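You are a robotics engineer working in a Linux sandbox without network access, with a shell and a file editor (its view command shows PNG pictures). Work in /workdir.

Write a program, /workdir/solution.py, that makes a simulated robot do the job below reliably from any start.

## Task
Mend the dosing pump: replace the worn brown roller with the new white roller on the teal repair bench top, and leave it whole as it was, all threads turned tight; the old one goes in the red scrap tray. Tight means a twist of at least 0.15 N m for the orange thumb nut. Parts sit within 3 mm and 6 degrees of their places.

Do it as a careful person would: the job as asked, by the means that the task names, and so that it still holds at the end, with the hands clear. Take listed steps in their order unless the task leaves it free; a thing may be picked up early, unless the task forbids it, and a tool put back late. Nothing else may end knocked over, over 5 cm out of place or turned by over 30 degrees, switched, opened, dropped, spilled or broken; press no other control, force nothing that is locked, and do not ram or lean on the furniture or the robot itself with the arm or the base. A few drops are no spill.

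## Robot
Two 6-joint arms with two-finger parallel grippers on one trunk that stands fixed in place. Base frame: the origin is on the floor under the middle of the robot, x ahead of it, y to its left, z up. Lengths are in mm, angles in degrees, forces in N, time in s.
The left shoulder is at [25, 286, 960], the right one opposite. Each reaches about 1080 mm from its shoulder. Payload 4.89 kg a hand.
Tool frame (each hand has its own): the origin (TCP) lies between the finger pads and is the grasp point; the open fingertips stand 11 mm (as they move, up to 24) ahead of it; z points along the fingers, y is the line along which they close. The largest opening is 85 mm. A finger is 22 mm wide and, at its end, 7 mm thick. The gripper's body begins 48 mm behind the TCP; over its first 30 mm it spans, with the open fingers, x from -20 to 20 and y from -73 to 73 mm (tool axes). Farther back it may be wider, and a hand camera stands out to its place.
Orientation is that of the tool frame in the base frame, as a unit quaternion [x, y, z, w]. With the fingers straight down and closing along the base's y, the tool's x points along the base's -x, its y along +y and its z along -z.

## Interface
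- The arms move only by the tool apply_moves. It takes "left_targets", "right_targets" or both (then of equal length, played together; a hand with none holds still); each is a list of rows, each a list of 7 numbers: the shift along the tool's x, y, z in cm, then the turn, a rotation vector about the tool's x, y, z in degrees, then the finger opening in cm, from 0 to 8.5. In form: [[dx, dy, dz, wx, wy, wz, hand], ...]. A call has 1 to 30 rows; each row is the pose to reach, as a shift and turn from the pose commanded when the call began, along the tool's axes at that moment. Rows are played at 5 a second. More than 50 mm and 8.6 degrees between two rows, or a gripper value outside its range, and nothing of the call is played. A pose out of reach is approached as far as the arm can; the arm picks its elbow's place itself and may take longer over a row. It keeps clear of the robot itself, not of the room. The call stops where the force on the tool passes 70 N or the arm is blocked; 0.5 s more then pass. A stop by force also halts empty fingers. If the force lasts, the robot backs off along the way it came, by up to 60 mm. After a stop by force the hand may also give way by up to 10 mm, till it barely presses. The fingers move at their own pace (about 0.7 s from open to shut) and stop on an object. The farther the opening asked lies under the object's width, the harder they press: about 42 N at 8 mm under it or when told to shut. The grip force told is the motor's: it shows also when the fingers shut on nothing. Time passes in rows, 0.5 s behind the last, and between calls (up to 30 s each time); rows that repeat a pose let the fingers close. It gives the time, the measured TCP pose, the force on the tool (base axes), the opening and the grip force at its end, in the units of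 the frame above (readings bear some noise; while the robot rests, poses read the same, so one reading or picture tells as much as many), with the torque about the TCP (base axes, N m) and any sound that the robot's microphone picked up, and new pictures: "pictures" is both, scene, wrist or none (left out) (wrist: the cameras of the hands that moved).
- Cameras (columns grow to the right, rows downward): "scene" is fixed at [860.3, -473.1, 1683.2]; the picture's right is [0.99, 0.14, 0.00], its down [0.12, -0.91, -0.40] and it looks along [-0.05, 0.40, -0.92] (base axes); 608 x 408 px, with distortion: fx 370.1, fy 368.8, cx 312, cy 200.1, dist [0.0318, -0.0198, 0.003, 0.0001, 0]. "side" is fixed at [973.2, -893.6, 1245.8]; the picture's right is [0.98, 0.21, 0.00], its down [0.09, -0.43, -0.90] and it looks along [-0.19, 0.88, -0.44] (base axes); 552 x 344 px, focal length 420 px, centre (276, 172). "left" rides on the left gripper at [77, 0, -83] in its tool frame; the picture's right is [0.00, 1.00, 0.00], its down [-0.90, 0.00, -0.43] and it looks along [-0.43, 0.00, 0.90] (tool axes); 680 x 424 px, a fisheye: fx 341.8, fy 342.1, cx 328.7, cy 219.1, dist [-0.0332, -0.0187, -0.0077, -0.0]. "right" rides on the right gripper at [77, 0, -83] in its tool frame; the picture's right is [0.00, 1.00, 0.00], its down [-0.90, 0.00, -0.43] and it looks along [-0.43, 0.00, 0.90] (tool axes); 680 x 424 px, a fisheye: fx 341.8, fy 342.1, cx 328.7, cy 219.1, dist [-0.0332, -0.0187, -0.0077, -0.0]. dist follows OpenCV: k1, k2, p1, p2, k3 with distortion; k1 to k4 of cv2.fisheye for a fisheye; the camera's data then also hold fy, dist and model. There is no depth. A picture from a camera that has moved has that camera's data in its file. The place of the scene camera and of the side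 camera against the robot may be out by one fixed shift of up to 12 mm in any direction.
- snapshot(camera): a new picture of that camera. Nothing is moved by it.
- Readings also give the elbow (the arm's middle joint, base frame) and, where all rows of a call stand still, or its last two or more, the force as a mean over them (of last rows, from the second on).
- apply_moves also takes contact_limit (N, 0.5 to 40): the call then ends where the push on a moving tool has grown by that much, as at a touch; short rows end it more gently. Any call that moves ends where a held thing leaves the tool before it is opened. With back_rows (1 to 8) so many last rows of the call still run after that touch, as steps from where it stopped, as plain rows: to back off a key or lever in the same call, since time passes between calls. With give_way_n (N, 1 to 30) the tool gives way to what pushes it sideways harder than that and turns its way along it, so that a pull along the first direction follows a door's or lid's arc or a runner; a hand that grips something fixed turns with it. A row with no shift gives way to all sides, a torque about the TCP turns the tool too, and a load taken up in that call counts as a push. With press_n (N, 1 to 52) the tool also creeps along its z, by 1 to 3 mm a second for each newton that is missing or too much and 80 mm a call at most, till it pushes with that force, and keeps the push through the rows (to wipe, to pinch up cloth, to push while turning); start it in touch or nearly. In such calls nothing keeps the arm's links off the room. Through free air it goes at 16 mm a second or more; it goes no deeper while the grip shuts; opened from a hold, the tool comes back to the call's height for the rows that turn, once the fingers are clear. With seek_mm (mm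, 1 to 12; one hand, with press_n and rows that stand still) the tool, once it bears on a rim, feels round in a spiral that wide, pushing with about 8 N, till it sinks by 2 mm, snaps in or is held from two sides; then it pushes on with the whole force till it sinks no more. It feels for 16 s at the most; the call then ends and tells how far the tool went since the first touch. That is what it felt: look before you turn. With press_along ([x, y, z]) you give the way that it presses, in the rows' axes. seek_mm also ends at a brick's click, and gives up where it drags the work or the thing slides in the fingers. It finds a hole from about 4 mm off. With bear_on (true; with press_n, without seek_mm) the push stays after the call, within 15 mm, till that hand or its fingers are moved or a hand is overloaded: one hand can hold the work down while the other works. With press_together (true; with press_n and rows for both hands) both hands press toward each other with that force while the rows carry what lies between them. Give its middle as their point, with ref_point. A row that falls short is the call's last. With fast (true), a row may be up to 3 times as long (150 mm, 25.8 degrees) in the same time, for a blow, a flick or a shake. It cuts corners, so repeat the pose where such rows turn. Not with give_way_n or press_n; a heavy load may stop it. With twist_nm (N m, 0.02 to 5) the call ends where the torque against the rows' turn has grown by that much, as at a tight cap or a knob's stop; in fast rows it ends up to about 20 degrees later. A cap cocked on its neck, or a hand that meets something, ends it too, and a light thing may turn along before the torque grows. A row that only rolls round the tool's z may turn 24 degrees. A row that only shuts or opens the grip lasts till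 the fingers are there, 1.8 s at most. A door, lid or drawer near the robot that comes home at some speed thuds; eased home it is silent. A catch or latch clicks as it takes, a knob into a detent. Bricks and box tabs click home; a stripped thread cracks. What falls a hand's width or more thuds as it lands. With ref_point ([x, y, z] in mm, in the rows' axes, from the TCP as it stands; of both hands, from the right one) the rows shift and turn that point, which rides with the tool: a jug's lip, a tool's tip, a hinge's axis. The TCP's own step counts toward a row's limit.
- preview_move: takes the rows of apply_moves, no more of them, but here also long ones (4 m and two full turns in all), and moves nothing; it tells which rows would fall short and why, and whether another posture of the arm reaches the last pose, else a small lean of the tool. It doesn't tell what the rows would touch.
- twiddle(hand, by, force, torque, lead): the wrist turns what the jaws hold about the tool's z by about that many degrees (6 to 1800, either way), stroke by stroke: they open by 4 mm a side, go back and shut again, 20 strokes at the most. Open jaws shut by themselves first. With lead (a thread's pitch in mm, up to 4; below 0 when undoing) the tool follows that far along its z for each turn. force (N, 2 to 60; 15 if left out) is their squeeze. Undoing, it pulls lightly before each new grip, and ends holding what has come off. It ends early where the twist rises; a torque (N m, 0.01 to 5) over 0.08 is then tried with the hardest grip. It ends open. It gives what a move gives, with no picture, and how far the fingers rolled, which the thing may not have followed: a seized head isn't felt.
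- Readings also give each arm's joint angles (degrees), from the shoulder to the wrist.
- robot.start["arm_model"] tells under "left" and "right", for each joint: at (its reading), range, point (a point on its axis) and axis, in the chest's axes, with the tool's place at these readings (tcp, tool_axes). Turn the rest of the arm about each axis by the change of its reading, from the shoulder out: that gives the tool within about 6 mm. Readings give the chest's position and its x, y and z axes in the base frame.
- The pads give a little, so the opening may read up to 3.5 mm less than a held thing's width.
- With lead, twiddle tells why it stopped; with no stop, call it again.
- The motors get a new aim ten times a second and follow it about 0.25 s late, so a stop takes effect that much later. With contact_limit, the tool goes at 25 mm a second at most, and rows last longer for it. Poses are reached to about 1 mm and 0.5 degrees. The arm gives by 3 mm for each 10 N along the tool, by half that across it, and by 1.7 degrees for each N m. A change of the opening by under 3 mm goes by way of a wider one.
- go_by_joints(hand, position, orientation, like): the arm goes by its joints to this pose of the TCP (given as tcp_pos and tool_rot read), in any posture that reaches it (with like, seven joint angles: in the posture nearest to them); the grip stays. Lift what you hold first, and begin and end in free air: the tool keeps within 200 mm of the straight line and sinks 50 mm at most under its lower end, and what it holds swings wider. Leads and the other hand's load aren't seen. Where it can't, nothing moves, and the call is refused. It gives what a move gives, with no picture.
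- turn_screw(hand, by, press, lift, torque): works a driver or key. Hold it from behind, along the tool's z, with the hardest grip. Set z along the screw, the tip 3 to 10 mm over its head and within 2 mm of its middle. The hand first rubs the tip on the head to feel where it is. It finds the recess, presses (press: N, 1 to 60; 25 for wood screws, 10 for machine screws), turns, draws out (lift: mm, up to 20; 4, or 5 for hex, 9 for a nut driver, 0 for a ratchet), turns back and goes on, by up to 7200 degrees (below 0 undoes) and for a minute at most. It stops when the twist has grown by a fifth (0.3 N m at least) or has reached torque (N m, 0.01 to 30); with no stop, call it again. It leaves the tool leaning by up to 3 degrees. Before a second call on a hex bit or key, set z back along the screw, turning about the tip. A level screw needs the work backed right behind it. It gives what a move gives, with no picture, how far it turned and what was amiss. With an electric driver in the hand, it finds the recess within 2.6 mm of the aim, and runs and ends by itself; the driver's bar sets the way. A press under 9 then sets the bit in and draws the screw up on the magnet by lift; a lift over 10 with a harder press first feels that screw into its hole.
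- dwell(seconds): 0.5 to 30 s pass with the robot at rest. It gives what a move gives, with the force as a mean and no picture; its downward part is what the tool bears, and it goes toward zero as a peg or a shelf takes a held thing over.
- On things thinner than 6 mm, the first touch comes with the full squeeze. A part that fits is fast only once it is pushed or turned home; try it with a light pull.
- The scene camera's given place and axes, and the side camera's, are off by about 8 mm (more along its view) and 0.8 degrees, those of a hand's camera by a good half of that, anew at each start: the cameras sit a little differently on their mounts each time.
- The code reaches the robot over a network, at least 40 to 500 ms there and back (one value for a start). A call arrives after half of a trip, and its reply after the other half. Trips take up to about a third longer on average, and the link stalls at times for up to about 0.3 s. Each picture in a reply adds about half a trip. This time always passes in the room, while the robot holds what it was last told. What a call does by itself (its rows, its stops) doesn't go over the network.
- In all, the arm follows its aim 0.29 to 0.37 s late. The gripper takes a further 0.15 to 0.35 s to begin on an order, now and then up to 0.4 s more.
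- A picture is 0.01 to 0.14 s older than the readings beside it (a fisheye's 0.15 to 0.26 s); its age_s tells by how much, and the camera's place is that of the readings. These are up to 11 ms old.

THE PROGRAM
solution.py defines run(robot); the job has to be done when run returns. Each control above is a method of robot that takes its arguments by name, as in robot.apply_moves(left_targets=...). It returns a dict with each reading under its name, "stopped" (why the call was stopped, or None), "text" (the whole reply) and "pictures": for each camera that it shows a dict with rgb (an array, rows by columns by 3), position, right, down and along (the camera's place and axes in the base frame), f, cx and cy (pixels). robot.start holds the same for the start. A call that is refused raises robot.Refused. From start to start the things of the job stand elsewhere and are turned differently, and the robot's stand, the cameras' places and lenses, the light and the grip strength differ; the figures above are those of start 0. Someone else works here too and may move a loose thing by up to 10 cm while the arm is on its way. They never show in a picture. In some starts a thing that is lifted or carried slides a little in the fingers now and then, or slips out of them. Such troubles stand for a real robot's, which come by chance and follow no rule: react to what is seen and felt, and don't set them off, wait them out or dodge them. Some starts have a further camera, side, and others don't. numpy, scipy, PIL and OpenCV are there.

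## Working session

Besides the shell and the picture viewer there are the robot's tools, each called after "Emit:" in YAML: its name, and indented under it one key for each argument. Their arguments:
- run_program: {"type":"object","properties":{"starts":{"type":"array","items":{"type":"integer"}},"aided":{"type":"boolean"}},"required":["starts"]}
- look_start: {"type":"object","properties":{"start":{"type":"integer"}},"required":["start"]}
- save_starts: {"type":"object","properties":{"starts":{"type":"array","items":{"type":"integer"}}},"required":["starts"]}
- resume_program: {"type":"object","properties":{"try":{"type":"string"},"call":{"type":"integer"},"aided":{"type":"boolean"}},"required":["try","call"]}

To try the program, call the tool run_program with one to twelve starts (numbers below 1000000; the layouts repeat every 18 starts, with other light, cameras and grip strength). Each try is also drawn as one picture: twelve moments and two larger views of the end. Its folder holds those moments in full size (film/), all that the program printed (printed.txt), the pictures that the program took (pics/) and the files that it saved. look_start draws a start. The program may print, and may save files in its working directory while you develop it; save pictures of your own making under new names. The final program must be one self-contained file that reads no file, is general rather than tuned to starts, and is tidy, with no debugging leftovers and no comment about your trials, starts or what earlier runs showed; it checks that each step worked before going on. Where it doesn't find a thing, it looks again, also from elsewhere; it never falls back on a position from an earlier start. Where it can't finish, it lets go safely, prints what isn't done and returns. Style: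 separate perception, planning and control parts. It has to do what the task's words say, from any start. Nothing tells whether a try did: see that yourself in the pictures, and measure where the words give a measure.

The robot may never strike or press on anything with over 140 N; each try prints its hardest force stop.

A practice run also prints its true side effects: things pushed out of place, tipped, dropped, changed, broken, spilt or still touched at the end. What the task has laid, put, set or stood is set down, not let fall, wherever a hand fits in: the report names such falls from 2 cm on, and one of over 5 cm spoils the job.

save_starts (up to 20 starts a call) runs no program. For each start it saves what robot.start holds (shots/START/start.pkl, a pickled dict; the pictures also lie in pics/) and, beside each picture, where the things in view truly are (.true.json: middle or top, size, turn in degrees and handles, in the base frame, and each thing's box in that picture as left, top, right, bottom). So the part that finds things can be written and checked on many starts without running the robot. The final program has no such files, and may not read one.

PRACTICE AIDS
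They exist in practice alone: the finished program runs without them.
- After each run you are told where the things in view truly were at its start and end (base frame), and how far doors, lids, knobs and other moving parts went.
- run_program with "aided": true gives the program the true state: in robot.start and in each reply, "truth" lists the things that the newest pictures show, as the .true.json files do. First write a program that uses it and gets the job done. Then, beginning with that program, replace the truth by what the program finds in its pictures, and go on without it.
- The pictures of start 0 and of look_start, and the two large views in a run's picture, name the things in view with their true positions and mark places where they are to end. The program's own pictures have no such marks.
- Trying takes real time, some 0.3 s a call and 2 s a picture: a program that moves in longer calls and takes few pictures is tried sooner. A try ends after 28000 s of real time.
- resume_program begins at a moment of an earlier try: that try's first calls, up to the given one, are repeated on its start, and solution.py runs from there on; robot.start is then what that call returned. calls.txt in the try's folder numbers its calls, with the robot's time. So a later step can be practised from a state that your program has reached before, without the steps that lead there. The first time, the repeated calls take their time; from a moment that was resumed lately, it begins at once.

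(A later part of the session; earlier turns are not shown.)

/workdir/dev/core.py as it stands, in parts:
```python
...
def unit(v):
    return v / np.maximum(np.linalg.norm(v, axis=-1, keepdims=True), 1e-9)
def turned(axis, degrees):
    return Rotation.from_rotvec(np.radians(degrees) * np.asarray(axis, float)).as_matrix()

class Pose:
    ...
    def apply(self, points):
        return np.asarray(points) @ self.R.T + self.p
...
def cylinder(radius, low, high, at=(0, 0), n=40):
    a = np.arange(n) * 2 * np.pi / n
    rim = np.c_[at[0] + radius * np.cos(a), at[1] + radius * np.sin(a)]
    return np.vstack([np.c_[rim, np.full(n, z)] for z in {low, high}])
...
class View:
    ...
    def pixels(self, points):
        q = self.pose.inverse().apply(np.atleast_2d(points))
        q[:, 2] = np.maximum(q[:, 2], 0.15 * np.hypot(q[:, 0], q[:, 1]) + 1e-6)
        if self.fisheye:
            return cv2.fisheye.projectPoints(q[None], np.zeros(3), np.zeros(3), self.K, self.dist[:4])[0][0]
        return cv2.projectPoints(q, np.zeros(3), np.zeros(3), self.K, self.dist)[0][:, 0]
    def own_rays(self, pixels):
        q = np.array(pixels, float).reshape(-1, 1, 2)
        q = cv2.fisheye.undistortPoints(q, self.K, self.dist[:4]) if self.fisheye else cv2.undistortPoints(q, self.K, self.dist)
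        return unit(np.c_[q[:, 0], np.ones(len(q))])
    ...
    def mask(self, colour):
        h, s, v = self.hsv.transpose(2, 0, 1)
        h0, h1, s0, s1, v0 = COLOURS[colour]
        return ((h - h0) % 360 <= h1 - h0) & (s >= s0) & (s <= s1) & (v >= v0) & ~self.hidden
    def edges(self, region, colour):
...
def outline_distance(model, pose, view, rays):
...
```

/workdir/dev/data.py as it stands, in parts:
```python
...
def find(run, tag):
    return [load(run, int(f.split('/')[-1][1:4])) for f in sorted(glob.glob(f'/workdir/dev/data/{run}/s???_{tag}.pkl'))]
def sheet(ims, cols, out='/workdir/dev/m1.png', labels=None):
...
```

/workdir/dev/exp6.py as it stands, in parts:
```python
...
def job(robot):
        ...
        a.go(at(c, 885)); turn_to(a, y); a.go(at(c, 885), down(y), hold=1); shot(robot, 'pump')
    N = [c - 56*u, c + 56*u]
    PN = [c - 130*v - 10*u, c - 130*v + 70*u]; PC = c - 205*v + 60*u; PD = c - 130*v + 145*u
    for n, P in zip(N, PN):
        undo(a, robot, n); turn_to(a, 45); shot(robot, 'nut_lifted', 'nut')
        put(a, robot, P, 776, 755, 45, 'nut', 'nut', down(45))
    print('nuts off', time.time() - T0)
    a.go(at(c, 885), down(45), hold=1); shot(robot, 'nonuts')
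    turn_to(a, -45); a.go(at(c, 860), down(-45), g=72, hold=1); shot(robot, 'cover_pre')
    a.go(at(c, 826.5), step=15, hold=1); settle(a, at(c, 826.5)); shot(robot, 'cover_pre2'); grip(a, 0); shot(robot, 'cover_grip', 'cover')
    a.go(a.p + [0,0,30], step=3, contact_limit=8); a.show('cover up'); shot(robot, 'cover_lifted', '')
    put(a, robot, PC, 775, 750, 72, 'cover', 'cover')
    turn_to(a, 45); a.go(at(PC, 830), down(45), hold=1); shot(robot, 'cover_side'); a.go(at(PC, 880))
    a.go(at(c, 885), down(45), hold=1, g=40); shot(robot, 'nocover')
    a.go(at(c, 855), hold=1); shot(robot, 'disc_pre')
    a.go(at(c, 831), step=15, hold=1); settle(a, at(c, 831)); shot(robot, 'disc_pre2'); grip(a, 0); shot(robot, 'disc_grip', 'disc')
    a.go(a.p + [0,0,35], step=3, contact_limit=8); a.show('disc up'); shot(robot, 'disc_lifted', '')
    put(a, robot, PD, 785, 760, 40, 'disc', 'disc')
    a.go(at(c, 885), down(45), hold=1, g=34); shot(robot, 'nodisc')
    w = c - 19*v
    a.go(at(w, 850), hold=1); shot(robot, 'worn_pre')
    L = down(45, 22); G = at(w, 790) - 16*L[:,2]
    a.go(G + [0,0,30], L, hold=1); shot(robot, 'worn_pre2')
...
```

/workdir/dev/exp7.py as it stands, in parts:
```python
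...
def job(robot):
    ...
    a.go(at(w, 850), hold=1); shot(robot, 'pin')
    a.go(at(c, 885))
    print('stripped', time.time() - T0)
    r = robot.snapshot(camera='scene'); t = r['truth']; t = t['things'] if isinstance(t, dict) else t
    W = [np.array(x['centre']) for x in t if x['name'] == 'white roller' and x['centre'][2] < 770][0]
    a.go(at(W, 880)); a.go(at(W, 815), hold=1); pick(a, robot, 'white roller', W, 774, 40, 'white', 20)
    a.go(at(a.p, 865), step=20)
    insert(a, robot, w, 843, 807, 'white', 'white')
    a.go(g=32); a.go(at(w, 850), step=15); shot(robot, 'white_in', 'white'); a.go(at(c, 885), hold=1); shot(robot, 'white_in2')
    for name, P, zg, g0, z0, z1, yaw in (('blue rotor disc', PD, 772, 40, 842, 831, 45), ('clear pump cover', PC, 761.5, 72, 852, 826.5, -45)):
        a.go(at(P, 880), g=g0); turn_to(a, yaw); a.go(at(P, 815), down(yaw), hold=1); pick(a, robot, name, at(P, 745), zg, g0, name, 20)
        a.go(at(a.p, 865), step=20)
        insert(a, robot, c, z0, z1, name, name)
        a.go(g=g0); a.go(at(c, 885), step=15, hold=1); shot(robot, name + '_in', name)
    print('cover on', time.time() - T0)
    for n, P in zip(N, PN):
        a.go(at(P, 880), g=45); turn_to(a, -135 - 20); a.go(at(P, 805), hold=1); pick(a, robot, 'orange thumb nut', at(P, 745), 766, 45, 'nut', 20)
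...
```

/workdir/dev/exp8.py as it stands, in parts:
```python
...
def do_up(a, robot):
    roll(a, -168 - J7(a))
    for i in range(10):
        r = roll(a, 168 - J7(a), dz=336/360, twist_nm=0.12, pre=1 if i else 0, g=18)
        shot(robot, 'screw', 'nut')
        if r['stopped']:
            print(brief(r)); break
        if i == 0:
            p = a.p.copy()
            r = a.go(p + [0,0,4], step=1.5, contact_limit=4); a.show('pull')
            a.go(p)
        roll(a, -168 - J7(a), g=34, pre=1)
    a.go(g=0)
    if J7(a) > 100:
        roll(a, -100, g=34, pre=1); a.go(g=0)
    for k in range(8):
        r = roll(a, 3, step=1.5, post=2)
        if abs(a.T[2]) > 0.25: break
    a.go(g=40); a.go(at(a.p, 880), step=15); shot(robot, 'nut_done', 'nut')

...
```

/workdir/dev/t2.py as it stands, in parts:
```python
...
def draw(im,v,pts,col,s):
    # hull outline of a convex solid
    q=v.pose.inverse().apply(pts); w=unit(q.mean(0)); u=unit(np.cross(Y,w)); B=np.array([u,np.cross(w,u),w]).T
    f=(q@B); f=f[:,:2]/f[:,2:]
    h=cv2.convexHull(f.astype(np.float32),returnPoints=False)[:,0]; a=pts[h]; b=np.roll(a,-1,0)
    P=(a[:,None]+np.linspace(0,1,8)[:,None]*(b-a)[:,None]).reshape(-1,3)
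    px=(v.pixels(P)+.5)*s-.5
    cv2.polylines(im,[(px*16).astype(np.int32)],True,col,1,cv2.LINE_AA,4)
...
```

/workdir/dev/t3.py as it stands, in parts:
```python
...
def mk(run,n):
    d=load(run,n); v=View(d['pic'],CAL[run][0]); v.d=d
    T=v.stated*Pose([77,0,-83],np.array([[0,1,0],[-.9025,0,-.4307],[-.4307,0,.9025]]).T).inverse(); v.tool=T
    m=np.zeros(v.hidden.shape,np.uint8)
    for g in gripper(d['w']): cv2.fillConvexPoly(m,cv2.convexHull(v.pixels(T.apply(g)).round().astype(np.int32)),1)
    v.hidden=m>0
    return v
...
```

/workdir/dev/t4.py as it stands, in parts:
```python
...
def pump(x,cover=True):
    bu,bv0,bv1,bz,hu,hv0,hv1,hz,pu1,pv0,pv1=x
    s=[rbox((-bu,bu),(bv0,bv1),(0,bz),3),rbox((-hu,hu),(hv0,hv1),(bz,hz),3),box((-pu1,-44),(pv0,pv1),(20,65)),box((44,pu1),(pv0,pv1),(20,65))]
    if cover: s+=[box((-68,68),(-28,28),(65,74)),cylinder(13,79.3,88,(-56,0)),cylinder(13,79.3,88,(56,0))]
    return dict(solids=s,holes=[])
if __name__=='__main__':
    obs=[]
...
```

View /workdir/dev/m1.png

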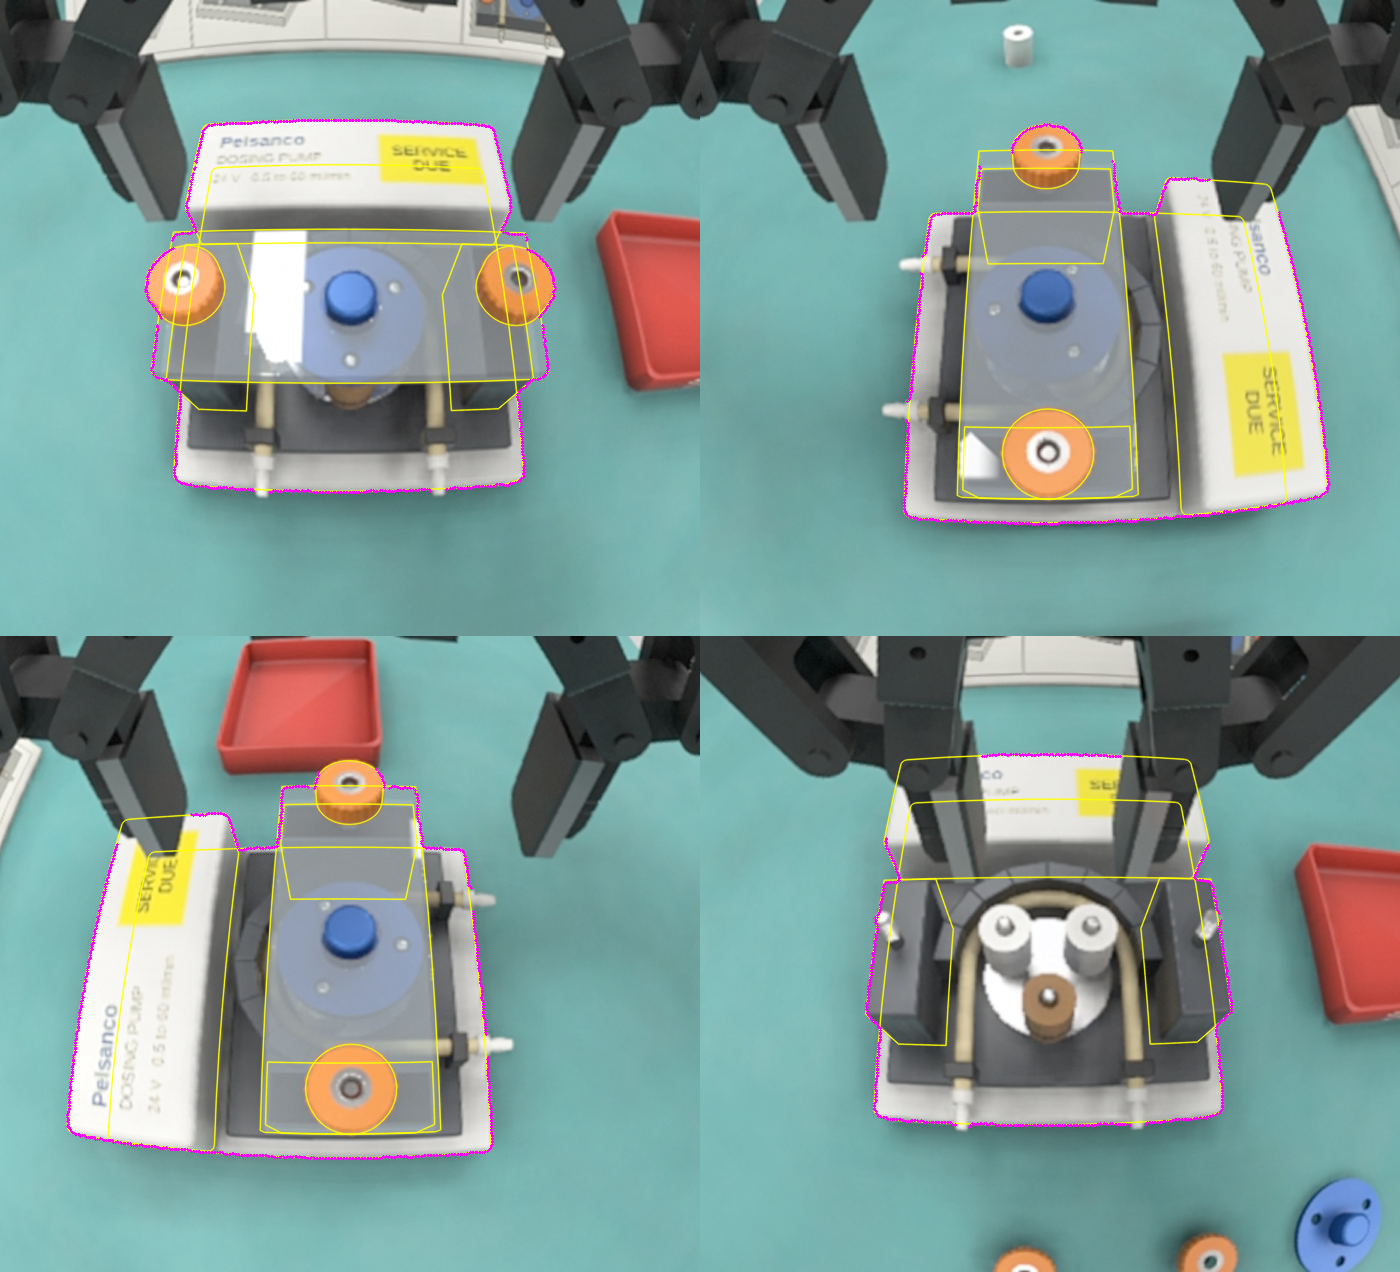

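```bash
cd /workdir/dev; cat > t5.py <<'E'
from t4 import *
PX=[75.3,-60.1,107.2,18.9,75.1,56.5,112.2,48.7,65.5,-27.7,27.7]
LAB=dict(solids=[box((14.4,63),(69,99.6),(51.4,))],holes=[])
def track(v,P,cover):
    m=pump(PX,cover); r=v.own_rays(v.edges(v.mask('teal'),'teal')); x=np.zeros(3)
    f=lambda x:P*Pose([x[0],x[1],0],turned(Z,x[2]))
    for lim in (8,3):
        k=abs(outline_distance(m,f(x),v,r))<lim; rr=r[k][::2]
        s=least_squares(lambda x:outline_distance(m,f(x),v,rr),x,loss='cauchy',f_scale=lim/5); x=s.x
    return x,len(rr),np.median(abs(s.fun))
if __name__=='__main__':
  for run in sorted(os.listdir('data')):
    P=Pose(CAL[run][1]-[0,0,74],turned(Z,-45))
    print(run.ljust(6),' | '.join('%5.2f %5.2f %5.2f'%tuple(track(mk(run,n),P,True)[0]) for n in (1,2,3,4,5)))
  for run in ('r7_0','r7_4'):
    P=Pose(CAL[run][1]-[0,0,74],turned(Z,-45))
    for tag,c in (('nonuts',1),('cover_pre',1),('nocover',0),('disc_pre',0),('nodisc',0),('worn_pre1',0),('noworn',0),('pin',0),('white_over',0),('white_in',0),('blue*over',0),('blue*in',0),('clear*over',0),('clear*in',1),('nut_over',1),('nut_done',1),('end',1)):
        for d in find(run,tag):
            x,n,m=track(mk(run,d['n']),P,c); print(run,tag.ljust(12),x.round(2),n,m.round(2))
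E
python3 t5.py
```

```text
r7_0    0.16 -0.17  0.09 |  0.14 -0.00  0.01 |  0.05 -0.03 -0.02 | -0.18  0.23  0.10 |  0.23  0.11  0.11
r7_15   0.22  0.24 -0.03 |  0.10  0.06 -0.01 | -0.07  0.10  0.03 |  0.32 -0.10  0.03 | -0.05 -0.20  0.03
r7_4    0.70  0.07 -0.04 |  0.15 -0.10  0.05 |  0.10  0.31  0.02 |  0.04 -0.02 -0.06 |  0.14  0.13 -0.01
r7_5    0.40 -0.05  0.04 |  0.15  0.14 -0.08 | -0.08  0.12 -0.04 | -0.12 -0.44  0.01 |  0.00 -0.18 -0.06
r8_1    0.21  0.23  0.05 |  0.03  0.32 -0.09 |  0.33 -0.26 -0.00 |  0.01 -0.03 -0.03 |  0.13 -0.42  0.01
r8_10   0.19  0.34 -0.06 | -0.08  0.19 -0.02 |  0.00  0.08  0.00 |  0.02 -0.00  0.03 | -0.03 -0.16  0.05
r8_11   0.88 -0.37  0.13 |  0.19 -0.02  0.08 |  0.03  0.53 -0.01 | -0.12 -0.35 -0.07 |  0.02 -0.04 -0.02
r8_12   0.45 -1.03 -0.02 |  0.04 -0.08  0.10 | -0.11 -0.09  0.04 |  0.24 -0.01 -0.04 |  0.06 -0.05  0.00
r8_13  -0.02  1.10  0.05 | -0.04  0.28  0.06 | -0.09 -0.26  0.02 |  0.40  0.14  0.02 | -0.18 -0.33  0.06
r8_2    0.31 -0.08  0.08 |  0.04  0.37 -0.04 | -0.04  0.36 -0.02 | -0.00 -0.25 -0.07 | -0.13 -0.13  0.01
r8_3    0.33 -0.34 -0.04 |  0.02 -0.04  0.01 |  0.22 -0.12 -0.08 |  0.08  0.07 -0.05 |  0.04 -0.03  0.02
r8_5   -0.48  0.36  0.15 | -0.18  0.37  0.01 | -0.11 -0.39 -0.05 |  0.19  0.15  0.02 | -0.15 -0.43  0.09
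r8_6    0.97  0.34  0.01 |  0.03  0.00  0.00 |  0.33  0.39  0.10 | -0.05 -0.02 -0.05 |  0.02  0.12  0.02
r8_7    0.50  0.41 -0.04 | -0.02 -0.09  0.06 |  0.06  0.07  0.06 |  0.09  0.15 -0.04 |  0.02  0.38  0.04
r8_8    0.34  0.56  0.07 |  0.04  0.38  0.04 | -0.11  0.00  0.03 |  0.16 -0.07  0.01 |  0.12 -0.17 -0.05
r8_9   -0.04 -0.01  0.05 | -0.07  0.09  0.04 |  0.15 -0.22  0.08 | -0.08  0.06  0.07 |  0.15 -0.05  0.06
r7_0 nonuts       [ 0.25 -0.09 -0.01] 261 0.35
r7_0 cover_pre    [-0.37 -0.12  0.11] 460 0.24
r7_0 nocover      [-0.14  0.03 -0.03] 364 0.28
r7_0 disc_pre     [-0.04  0.03  0.17] 321 0.27
r7_0 nodisc       [-0.29 -0.05  0.05] 361 0.3
r7_0 worn_pre1    [-0.55  2.29  0.04] 328 0.28
r7_0 noworn       [-0.05 -0.06 -0.11] 365 0.23
r7_0 pin          [-0.54  0.66  0.12] 306 0.24
r7_0 white_over   [-0.01  0.62  0.07] 314 0.23
r7_0 white_in     [-0.17  0.35  0.07] 302 0.24
r7_0 blue*over    [-0.28  0.03 -0.07] 343 0.32
r7_0 blue*in      [-0.09 -0.29  0.01] 362 0.26
r7_0 clear*over   [-0.2   0.45 -0.02] 432 0.27
r7_0 clear*in     [-0.31 -0.11  0.06] 422 0.22
r7_0 nut_over     [-0.09 -0.25 -0.01] 199 0.32
r7_0 nut_over     [-0.15 -0.23  0.01] 352 0.21
r7_0 nut_done     [ 0.65  0.22 -0.01] 278 0.3
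r7_0 nut_done     [-0.55 -0.37 -0.08] 309 0.32
r7_0 end          [ 0.03 -0.5  -0.13] 317 0.23
r7_4 nonuts       [0.29 0.04 0.14] 321 0.23
r7_4 cover_pre    [-0.06  0.15  0.06] 456 0.3
r7_4 nocover      [0.3  0.08 0.04] 345 0.29
r7_4 disc_pre     [0.19 0.34 0.07] 356 0.29
r7_4 nodisc       [ 0.13  0.06 -0.08] 343 0.26
r7_4 worn_pre1    [-0.35  2.41  0.06] 307 0.22
r7_4 noworn       [0.42 0.07 0.04] 349 0.28
r7_4 pin          [0.1  0.57 0.03] 352 0.2
r7_4 white_over   [-0.12  0.95  0.12] 336 0.25
r7_4 white_in     [-0.31  0.55  0.13] 344 0.23
r7_4 blue*over    [-0.09  0.47  0.12] 360 0.32
r7_4 blue*in      [ 0.17  0.16 -0.01] 343 0.3
r7_4 clear*over   [ 0.08  0.07 -0.02] 347 0.28
r7_4 clear*in     [-0.13  0.06  0.01] 433 0.27
r7_4 nut_over     [0.1  0.12 0.03] 338 0.54
r7_4 nut_over     [-0.6  -0.4   0.16] 360 0.27
r7_4 nut_done     [ 1.27 -0.18  0.19] 283 0.27
r7_4 nut_done     [-0.08 -2.73 -1.17] 350 0.29
r7_4 end          [-0.03 -2.31 -0.91] 353 0.33
```

```bash
cd /workdir/dev; cat > t6.py <<'E'
from t4 import *
def rounded(x,y,z,r):
    d=unit(np.array([(a,b,c) for a in (0,.5,1) for b in (0,.5,1) for c in (0,.5,1) if max(a,b,c)==1]))
    out=[]
    for sx,cx in ((-1,x[0]+r),(1,x[1]-r)):
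        for sy,cy in ((-1,y[0]+r),(1,y[1]-r)):
            for sz,cz in ((-1,z[0]+r),(1,z[1]-r)): out.append(np.array([cx,cy,cz])+r*d*[sx,sy,sz])
    return np.vstack(out)
def pump2(x,cover=True):
    bu,bv0,bz0,bz,hv0,hv1,hz,pu1,pv,r,r2,r3=x
    s=[rounded((-bu,bu),(bv0,hv1),(bz0,bz),r),rounded((-bu,bu),(hv0,hv1),(10,hz),r2)]+[rounded(u,(-pv,pv),(20,65),r3) for u in ((-pu1,-46),(46,pu1))]
    if cover: s+=[box((-68,68),(-28,28),(65,74)),cylinder(13,79.3,88,(-56,0)),cylinder(13,79.3,88,(56,0))]
    return dict(solids=s,holes=[])
if __name__=='__main__':
    obs=[]
    for run,ns in (('r7_0',(2,3,4,5,24,33,36,44,50)),('r7_4',(2,3,4,5,24,33,36,44,50,67)),('r8_11',(2,3,4,5))):
        P=Pose(CAL[run][1]-[0,0,74],turned(Z,-45))
        for n in ns:
            v=mk(run,n); e=v.edges(v.mask('teal'),'teal'); obs.append([v,P,e,n<20])
    x=np.array([75.3,-60.1,1,20,56,112,50,66,28,3,3,1.5])
    for lim in (5,2.5):
        sel=[abs(outline_distance(pump2(x,c),P,v,v.own_rays(e)))<lim for v,P,e,c in obs]
        RR=[o[0].own_rays(o[2][k][::3]) for o,k in zip(obs,sel)]
        def res(x):
            M={c:pump2(x,c) for c in (0,1)}
            return np.concatenate([outline_distance(M[c],P,v,r) for (v,P,e,c),r in zip(obs,RR)])
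        s=least_squares(res,x,loss='cauchy',f_scale=lim/4,max_nfev=12); x=s.x; print(x.round(2).tolist(),np.median(abs(s.fun)))
    import t5; t5.pump=pump2; t5.PX=x
    for run in ('r7_0','r7_4'):
      P=Pose(CAL[run][1]-[0,0,74],turned(Z,-45))
      for tag,c in (('pump',1),('nocover',0),('nodisc',0),('worn_pre1',0),('pin',0),('white_over',0),('blue*over',0),('clear*over',0),('nut_over',1)):
        for d in find(run,tag):
            y,n,m=t5.track(mk(run,d['n']),P,c); print(run,tag.ljust(12),y.round(2),n,m.round(2))
E
python3 t6.py
```

```text
[75.38, -60.51, 2.46, 21.97, 56.3, 112.55, 50.86, 66.1, 27.93, 4.01, 3.8, 1.85] 0.35246555341427666
[75.38, -60.51, 2.5, 21.93, 56.28, 112.54, 50.89, 66.03, 27.95, 3.96, 3.83, 1.69] 0.34452768946525936
r7_0 pump         [ 0.13 -0.06  0.03] 397 0.36
r7_0 pump         [0.   0.03 0.07] 456 0.24
r7_0 pump         [-0.12  0.13  0.02] 436 0.2
r7_0 pump         [0.2  0.14 0.14] 389 0.3
r7_0 nocover      [-0.15  0.01 -0.  ] 363 0.28
r7_0 nodisc       [-0.27 -0.09  0.01] 362 0.31
r7_0 worn_pre1    [-0.28  0.04  0.09] 371 0.18
r7_0 pin          [-0.58 -0.02  0.13] 306 0.21
r7_0 white_over   [ 0.02 -0.1   0.05] 312 0.22
r7_0 blue*over    [-0.4  -0.    0.01] 343 0.25
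r7_0 clear*over   [-0.13  0.24 -0.1 ] 433 0.25
r7_0 nut_over     [-0.21 -0.22 -0.02] 199 0.33
r7_0 nut_over     [-0.2  -0.18  0.04] 351 0.22
r7_4 pump         [ 0.14 -0.2   0.03] 452 0.25
r7_4 pump         [0.1  0.4  0.06] 439 0.27
r7_4 pump         [ 0.04  0.01 -0.08] 438 0.24
r7_4 pump         [ 0.19  0.11 -0.03] 486 0.28
r7_4 nocover      [ 0.3  -0.05 -0.01] 345 0.25
r7_4 nodisc       [ 0.13 -0.02 -0.1 ] 343 0.23
r7_4 worn_pre1    [-0.13  0.05  0.06] 344 0.21
r7_4 pin          [ 0.   -0.1   0.08] 352 0.22
r7_4 white_over   [-0.1   0.2   0.07] 335 0.22
r7_4 blue*over    [-0.15  0.33  0.09] 360 0.31
r7_4 clear*over   [ 0.09  0.07 -0.06] 347 0.25
r7_4 nut_over     [0.03 0.17 0.05] 338 0.6
r7_4 nut_over     [-0.39 -0.35  0.15] 360 0.24
```

```bash
cd /workdir/dev; cat > t7.py <<'E'
from t6 import *
ims=[]
for run,tags in (('r7_0',('cover_held','cover_parked70','clear*pre')),('r7_5',('cover_held','cover_parked70','cover_side')),('r7_15',('cover_held','cover_parked70','cover_side'))):
    for t in tags:
        d=find(run,t)[0]; v=mk(run,d['n']); s=v.hsv[...,1]
        g=np.clip(s/0.6*255,0,255).astype(np.uint8); im=cv2.applyColorMap(g,cv2.COLORMAP_JET)[...,::-1]
        ims.append(np.hstack([v.rgb[::-1,::-1][:,200:500],im[::-1,::-1][:,200:500]]))
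        P=tru(v,'cover')[0]; px=v.pixels(P+np.array([[25,-25,0],[40,40,-5]])).astype(int); print(run,t,[(v.smooth[y,x].round(),v.hsv[y,x].round(2)) for x,y in px])
sheet(ims,3)
E
python3 t7.py
```

```text
r7_0 cover_held [(array([108., 138., 150.], dtype=float32), array([196.96,   0.28, 150.27], dtype=float32)), (array([54., 52., 42.], dtype=float32), array([51.55,  0.23, 54.14], dtype=float32))]
r7_0 cover_parked70 [(array([104., 143., 153.], dtype=float32), array([191.53,   0.32, 152.76], dtype=float32)), (array([ 77., 142., 147.], dtype=float32), array([184.35,   0.48, 147.05], dtype=float32))]
r7_0 clear*pre [(array([ 99., 136., 146.], dtype=float32), array([192.61,   0.32, 146.36], dtype=float32)), (array([ 71., 134., 139.], dtype=float32), array([184.82,   0.49, 139.02], dtype=float32))]
r7_5 cover_held [(array([ 99., 117., 123.], dtype=float32), array([194.21,   0.2 , 122.86], dtype=float32)), (array([28., 53., 52.], dtype=float32), array([179.57,   0.46,  52.61], dtype=float32))]
r7_5 cover_parked70 [(array([ 87., 111., 113.], dtype=float32), array([185.21,   0.23, 113.34], dtype=float32)), (array([ 65., 115., 112.], dtype=float32), array([176.82,   0.43, 114.77], dtype=float32))]
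r7_5 cover_side [(array([ 85., 110., 113.], dtype=float32), array([186.81,   0.25, 113.39], dtype=float32)), (array([ 65., 112., 111.], dtype=float32), array([178.53,   0.42, 111.83], dtype=float32))]
r7_15 cover_held [(array([108., 129., 131.], dtype=float32), array([1.8737e+02, 1.8000e-01, 1.3139e+02], dtype=float32)), (array([54., 45., 32.], dtype=float32), array([33.63,  0.4 , 54.2 ], dtype=float32))]
r7_15 cover_parked70 [(array([111., 143., 144.], dtype=float32), array([183.13,   0.23, 144.32], dtype=float32)), (array([ 75., 129., 126.], dtype=float32), array([176.78,   0.42, 128.71], dtype=float32))]
r7_15 cover_side [(array([101., 131., 131.], dtype=float32), array([180.88,   0.23, 131.29], dtype=float32)), (array([ 65., 111., 107.], dtype=float32), array([175.4 ,   0.41, 110.66], dtype=float32))]
```

View /workdir/dev/m1.png

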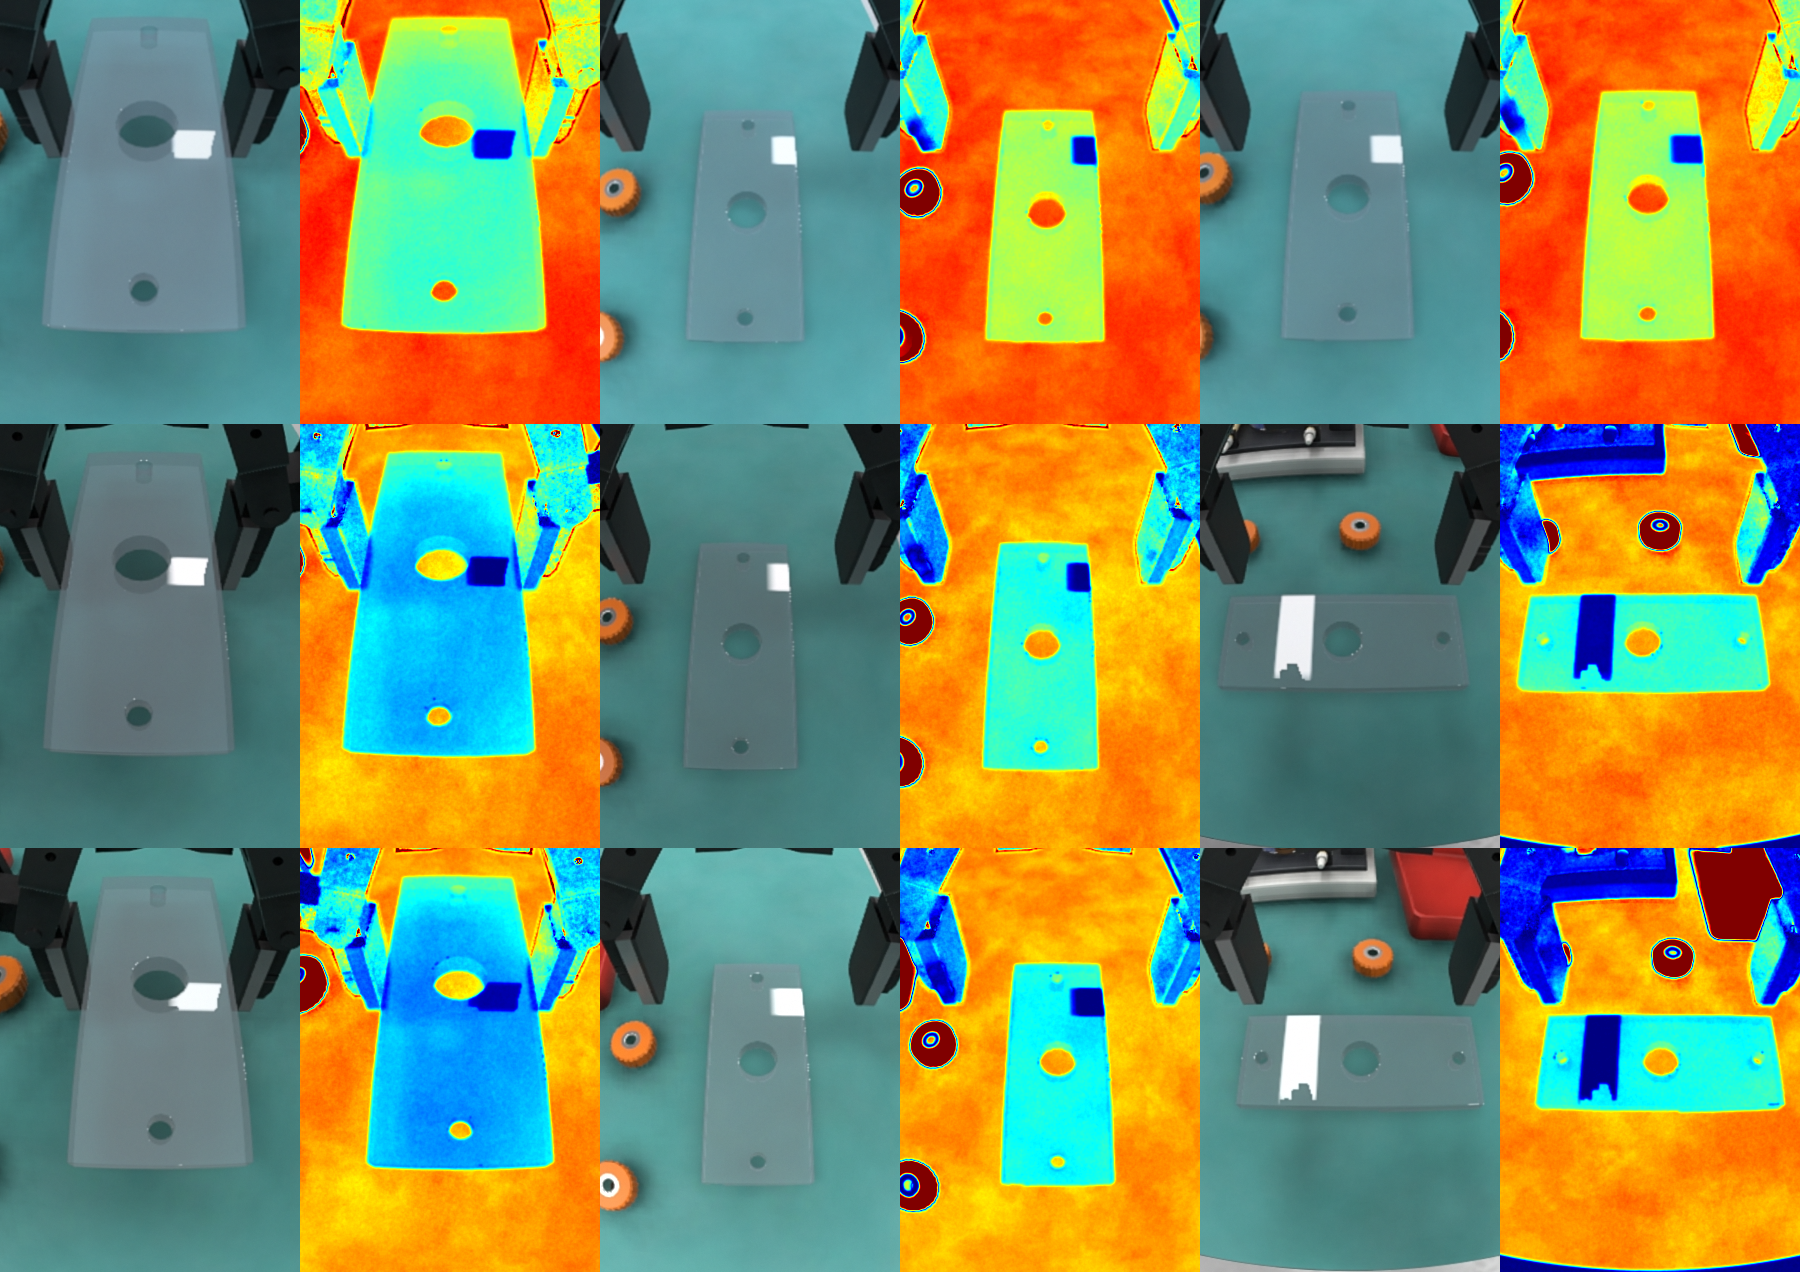

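```bash
cd /workdir/dev; cat > t8.py <<'E'
from t6 import *
def arc(a,r0,r1,z0,z1):
    return np.array([(r*np.cos(t),r*np.sin(t),z) for t in np.radians([a,a+30]) for r in (r0,r1) for z in (z0,z1)])
S=[box((-68,68),(-52,52),(22,27)),cylinder(31,30,33)]+[box((s*26,s*35),(-66,0),(38,48)) for s in (-1,1)]+[box((s*24,s*37),(-50,-42),(27,52)) for s in (-1,1)]+[arc(a,35,45,27,60) for a in range(0,180,30)]+[cylinder(3,65,86,(s*56,0)) for s in (-1,1)]+[box((s*46,s*66),(-28,28),(27,65)) for s in (-1,1)]+[cylinder(2.5,33,65,(0,-19))]
ims=[]
for run,n in (('r7_4',43),('r7_4',36),('r7_4',44),('r7_4',63+4)):
    v=mk(run,n); P=Pose(CAL[run][1]-[0,0,74],turned(Z,-45)); s=2.6
    im=cv2.resize(v.rgb,None,fx=s,fy=s,interpolation=cv2.INTER_CUBIC); im=(255*(im/255.)**.6).astype(np.uint8)
    for g in S: draw(im,v,P.apply(g),(255,255,0),s)
    ims.append(im[::-1,::-1][250:880,480:1350])
sheet(ims,2)
E
python3 t8.py
```

```text
(no output)
```

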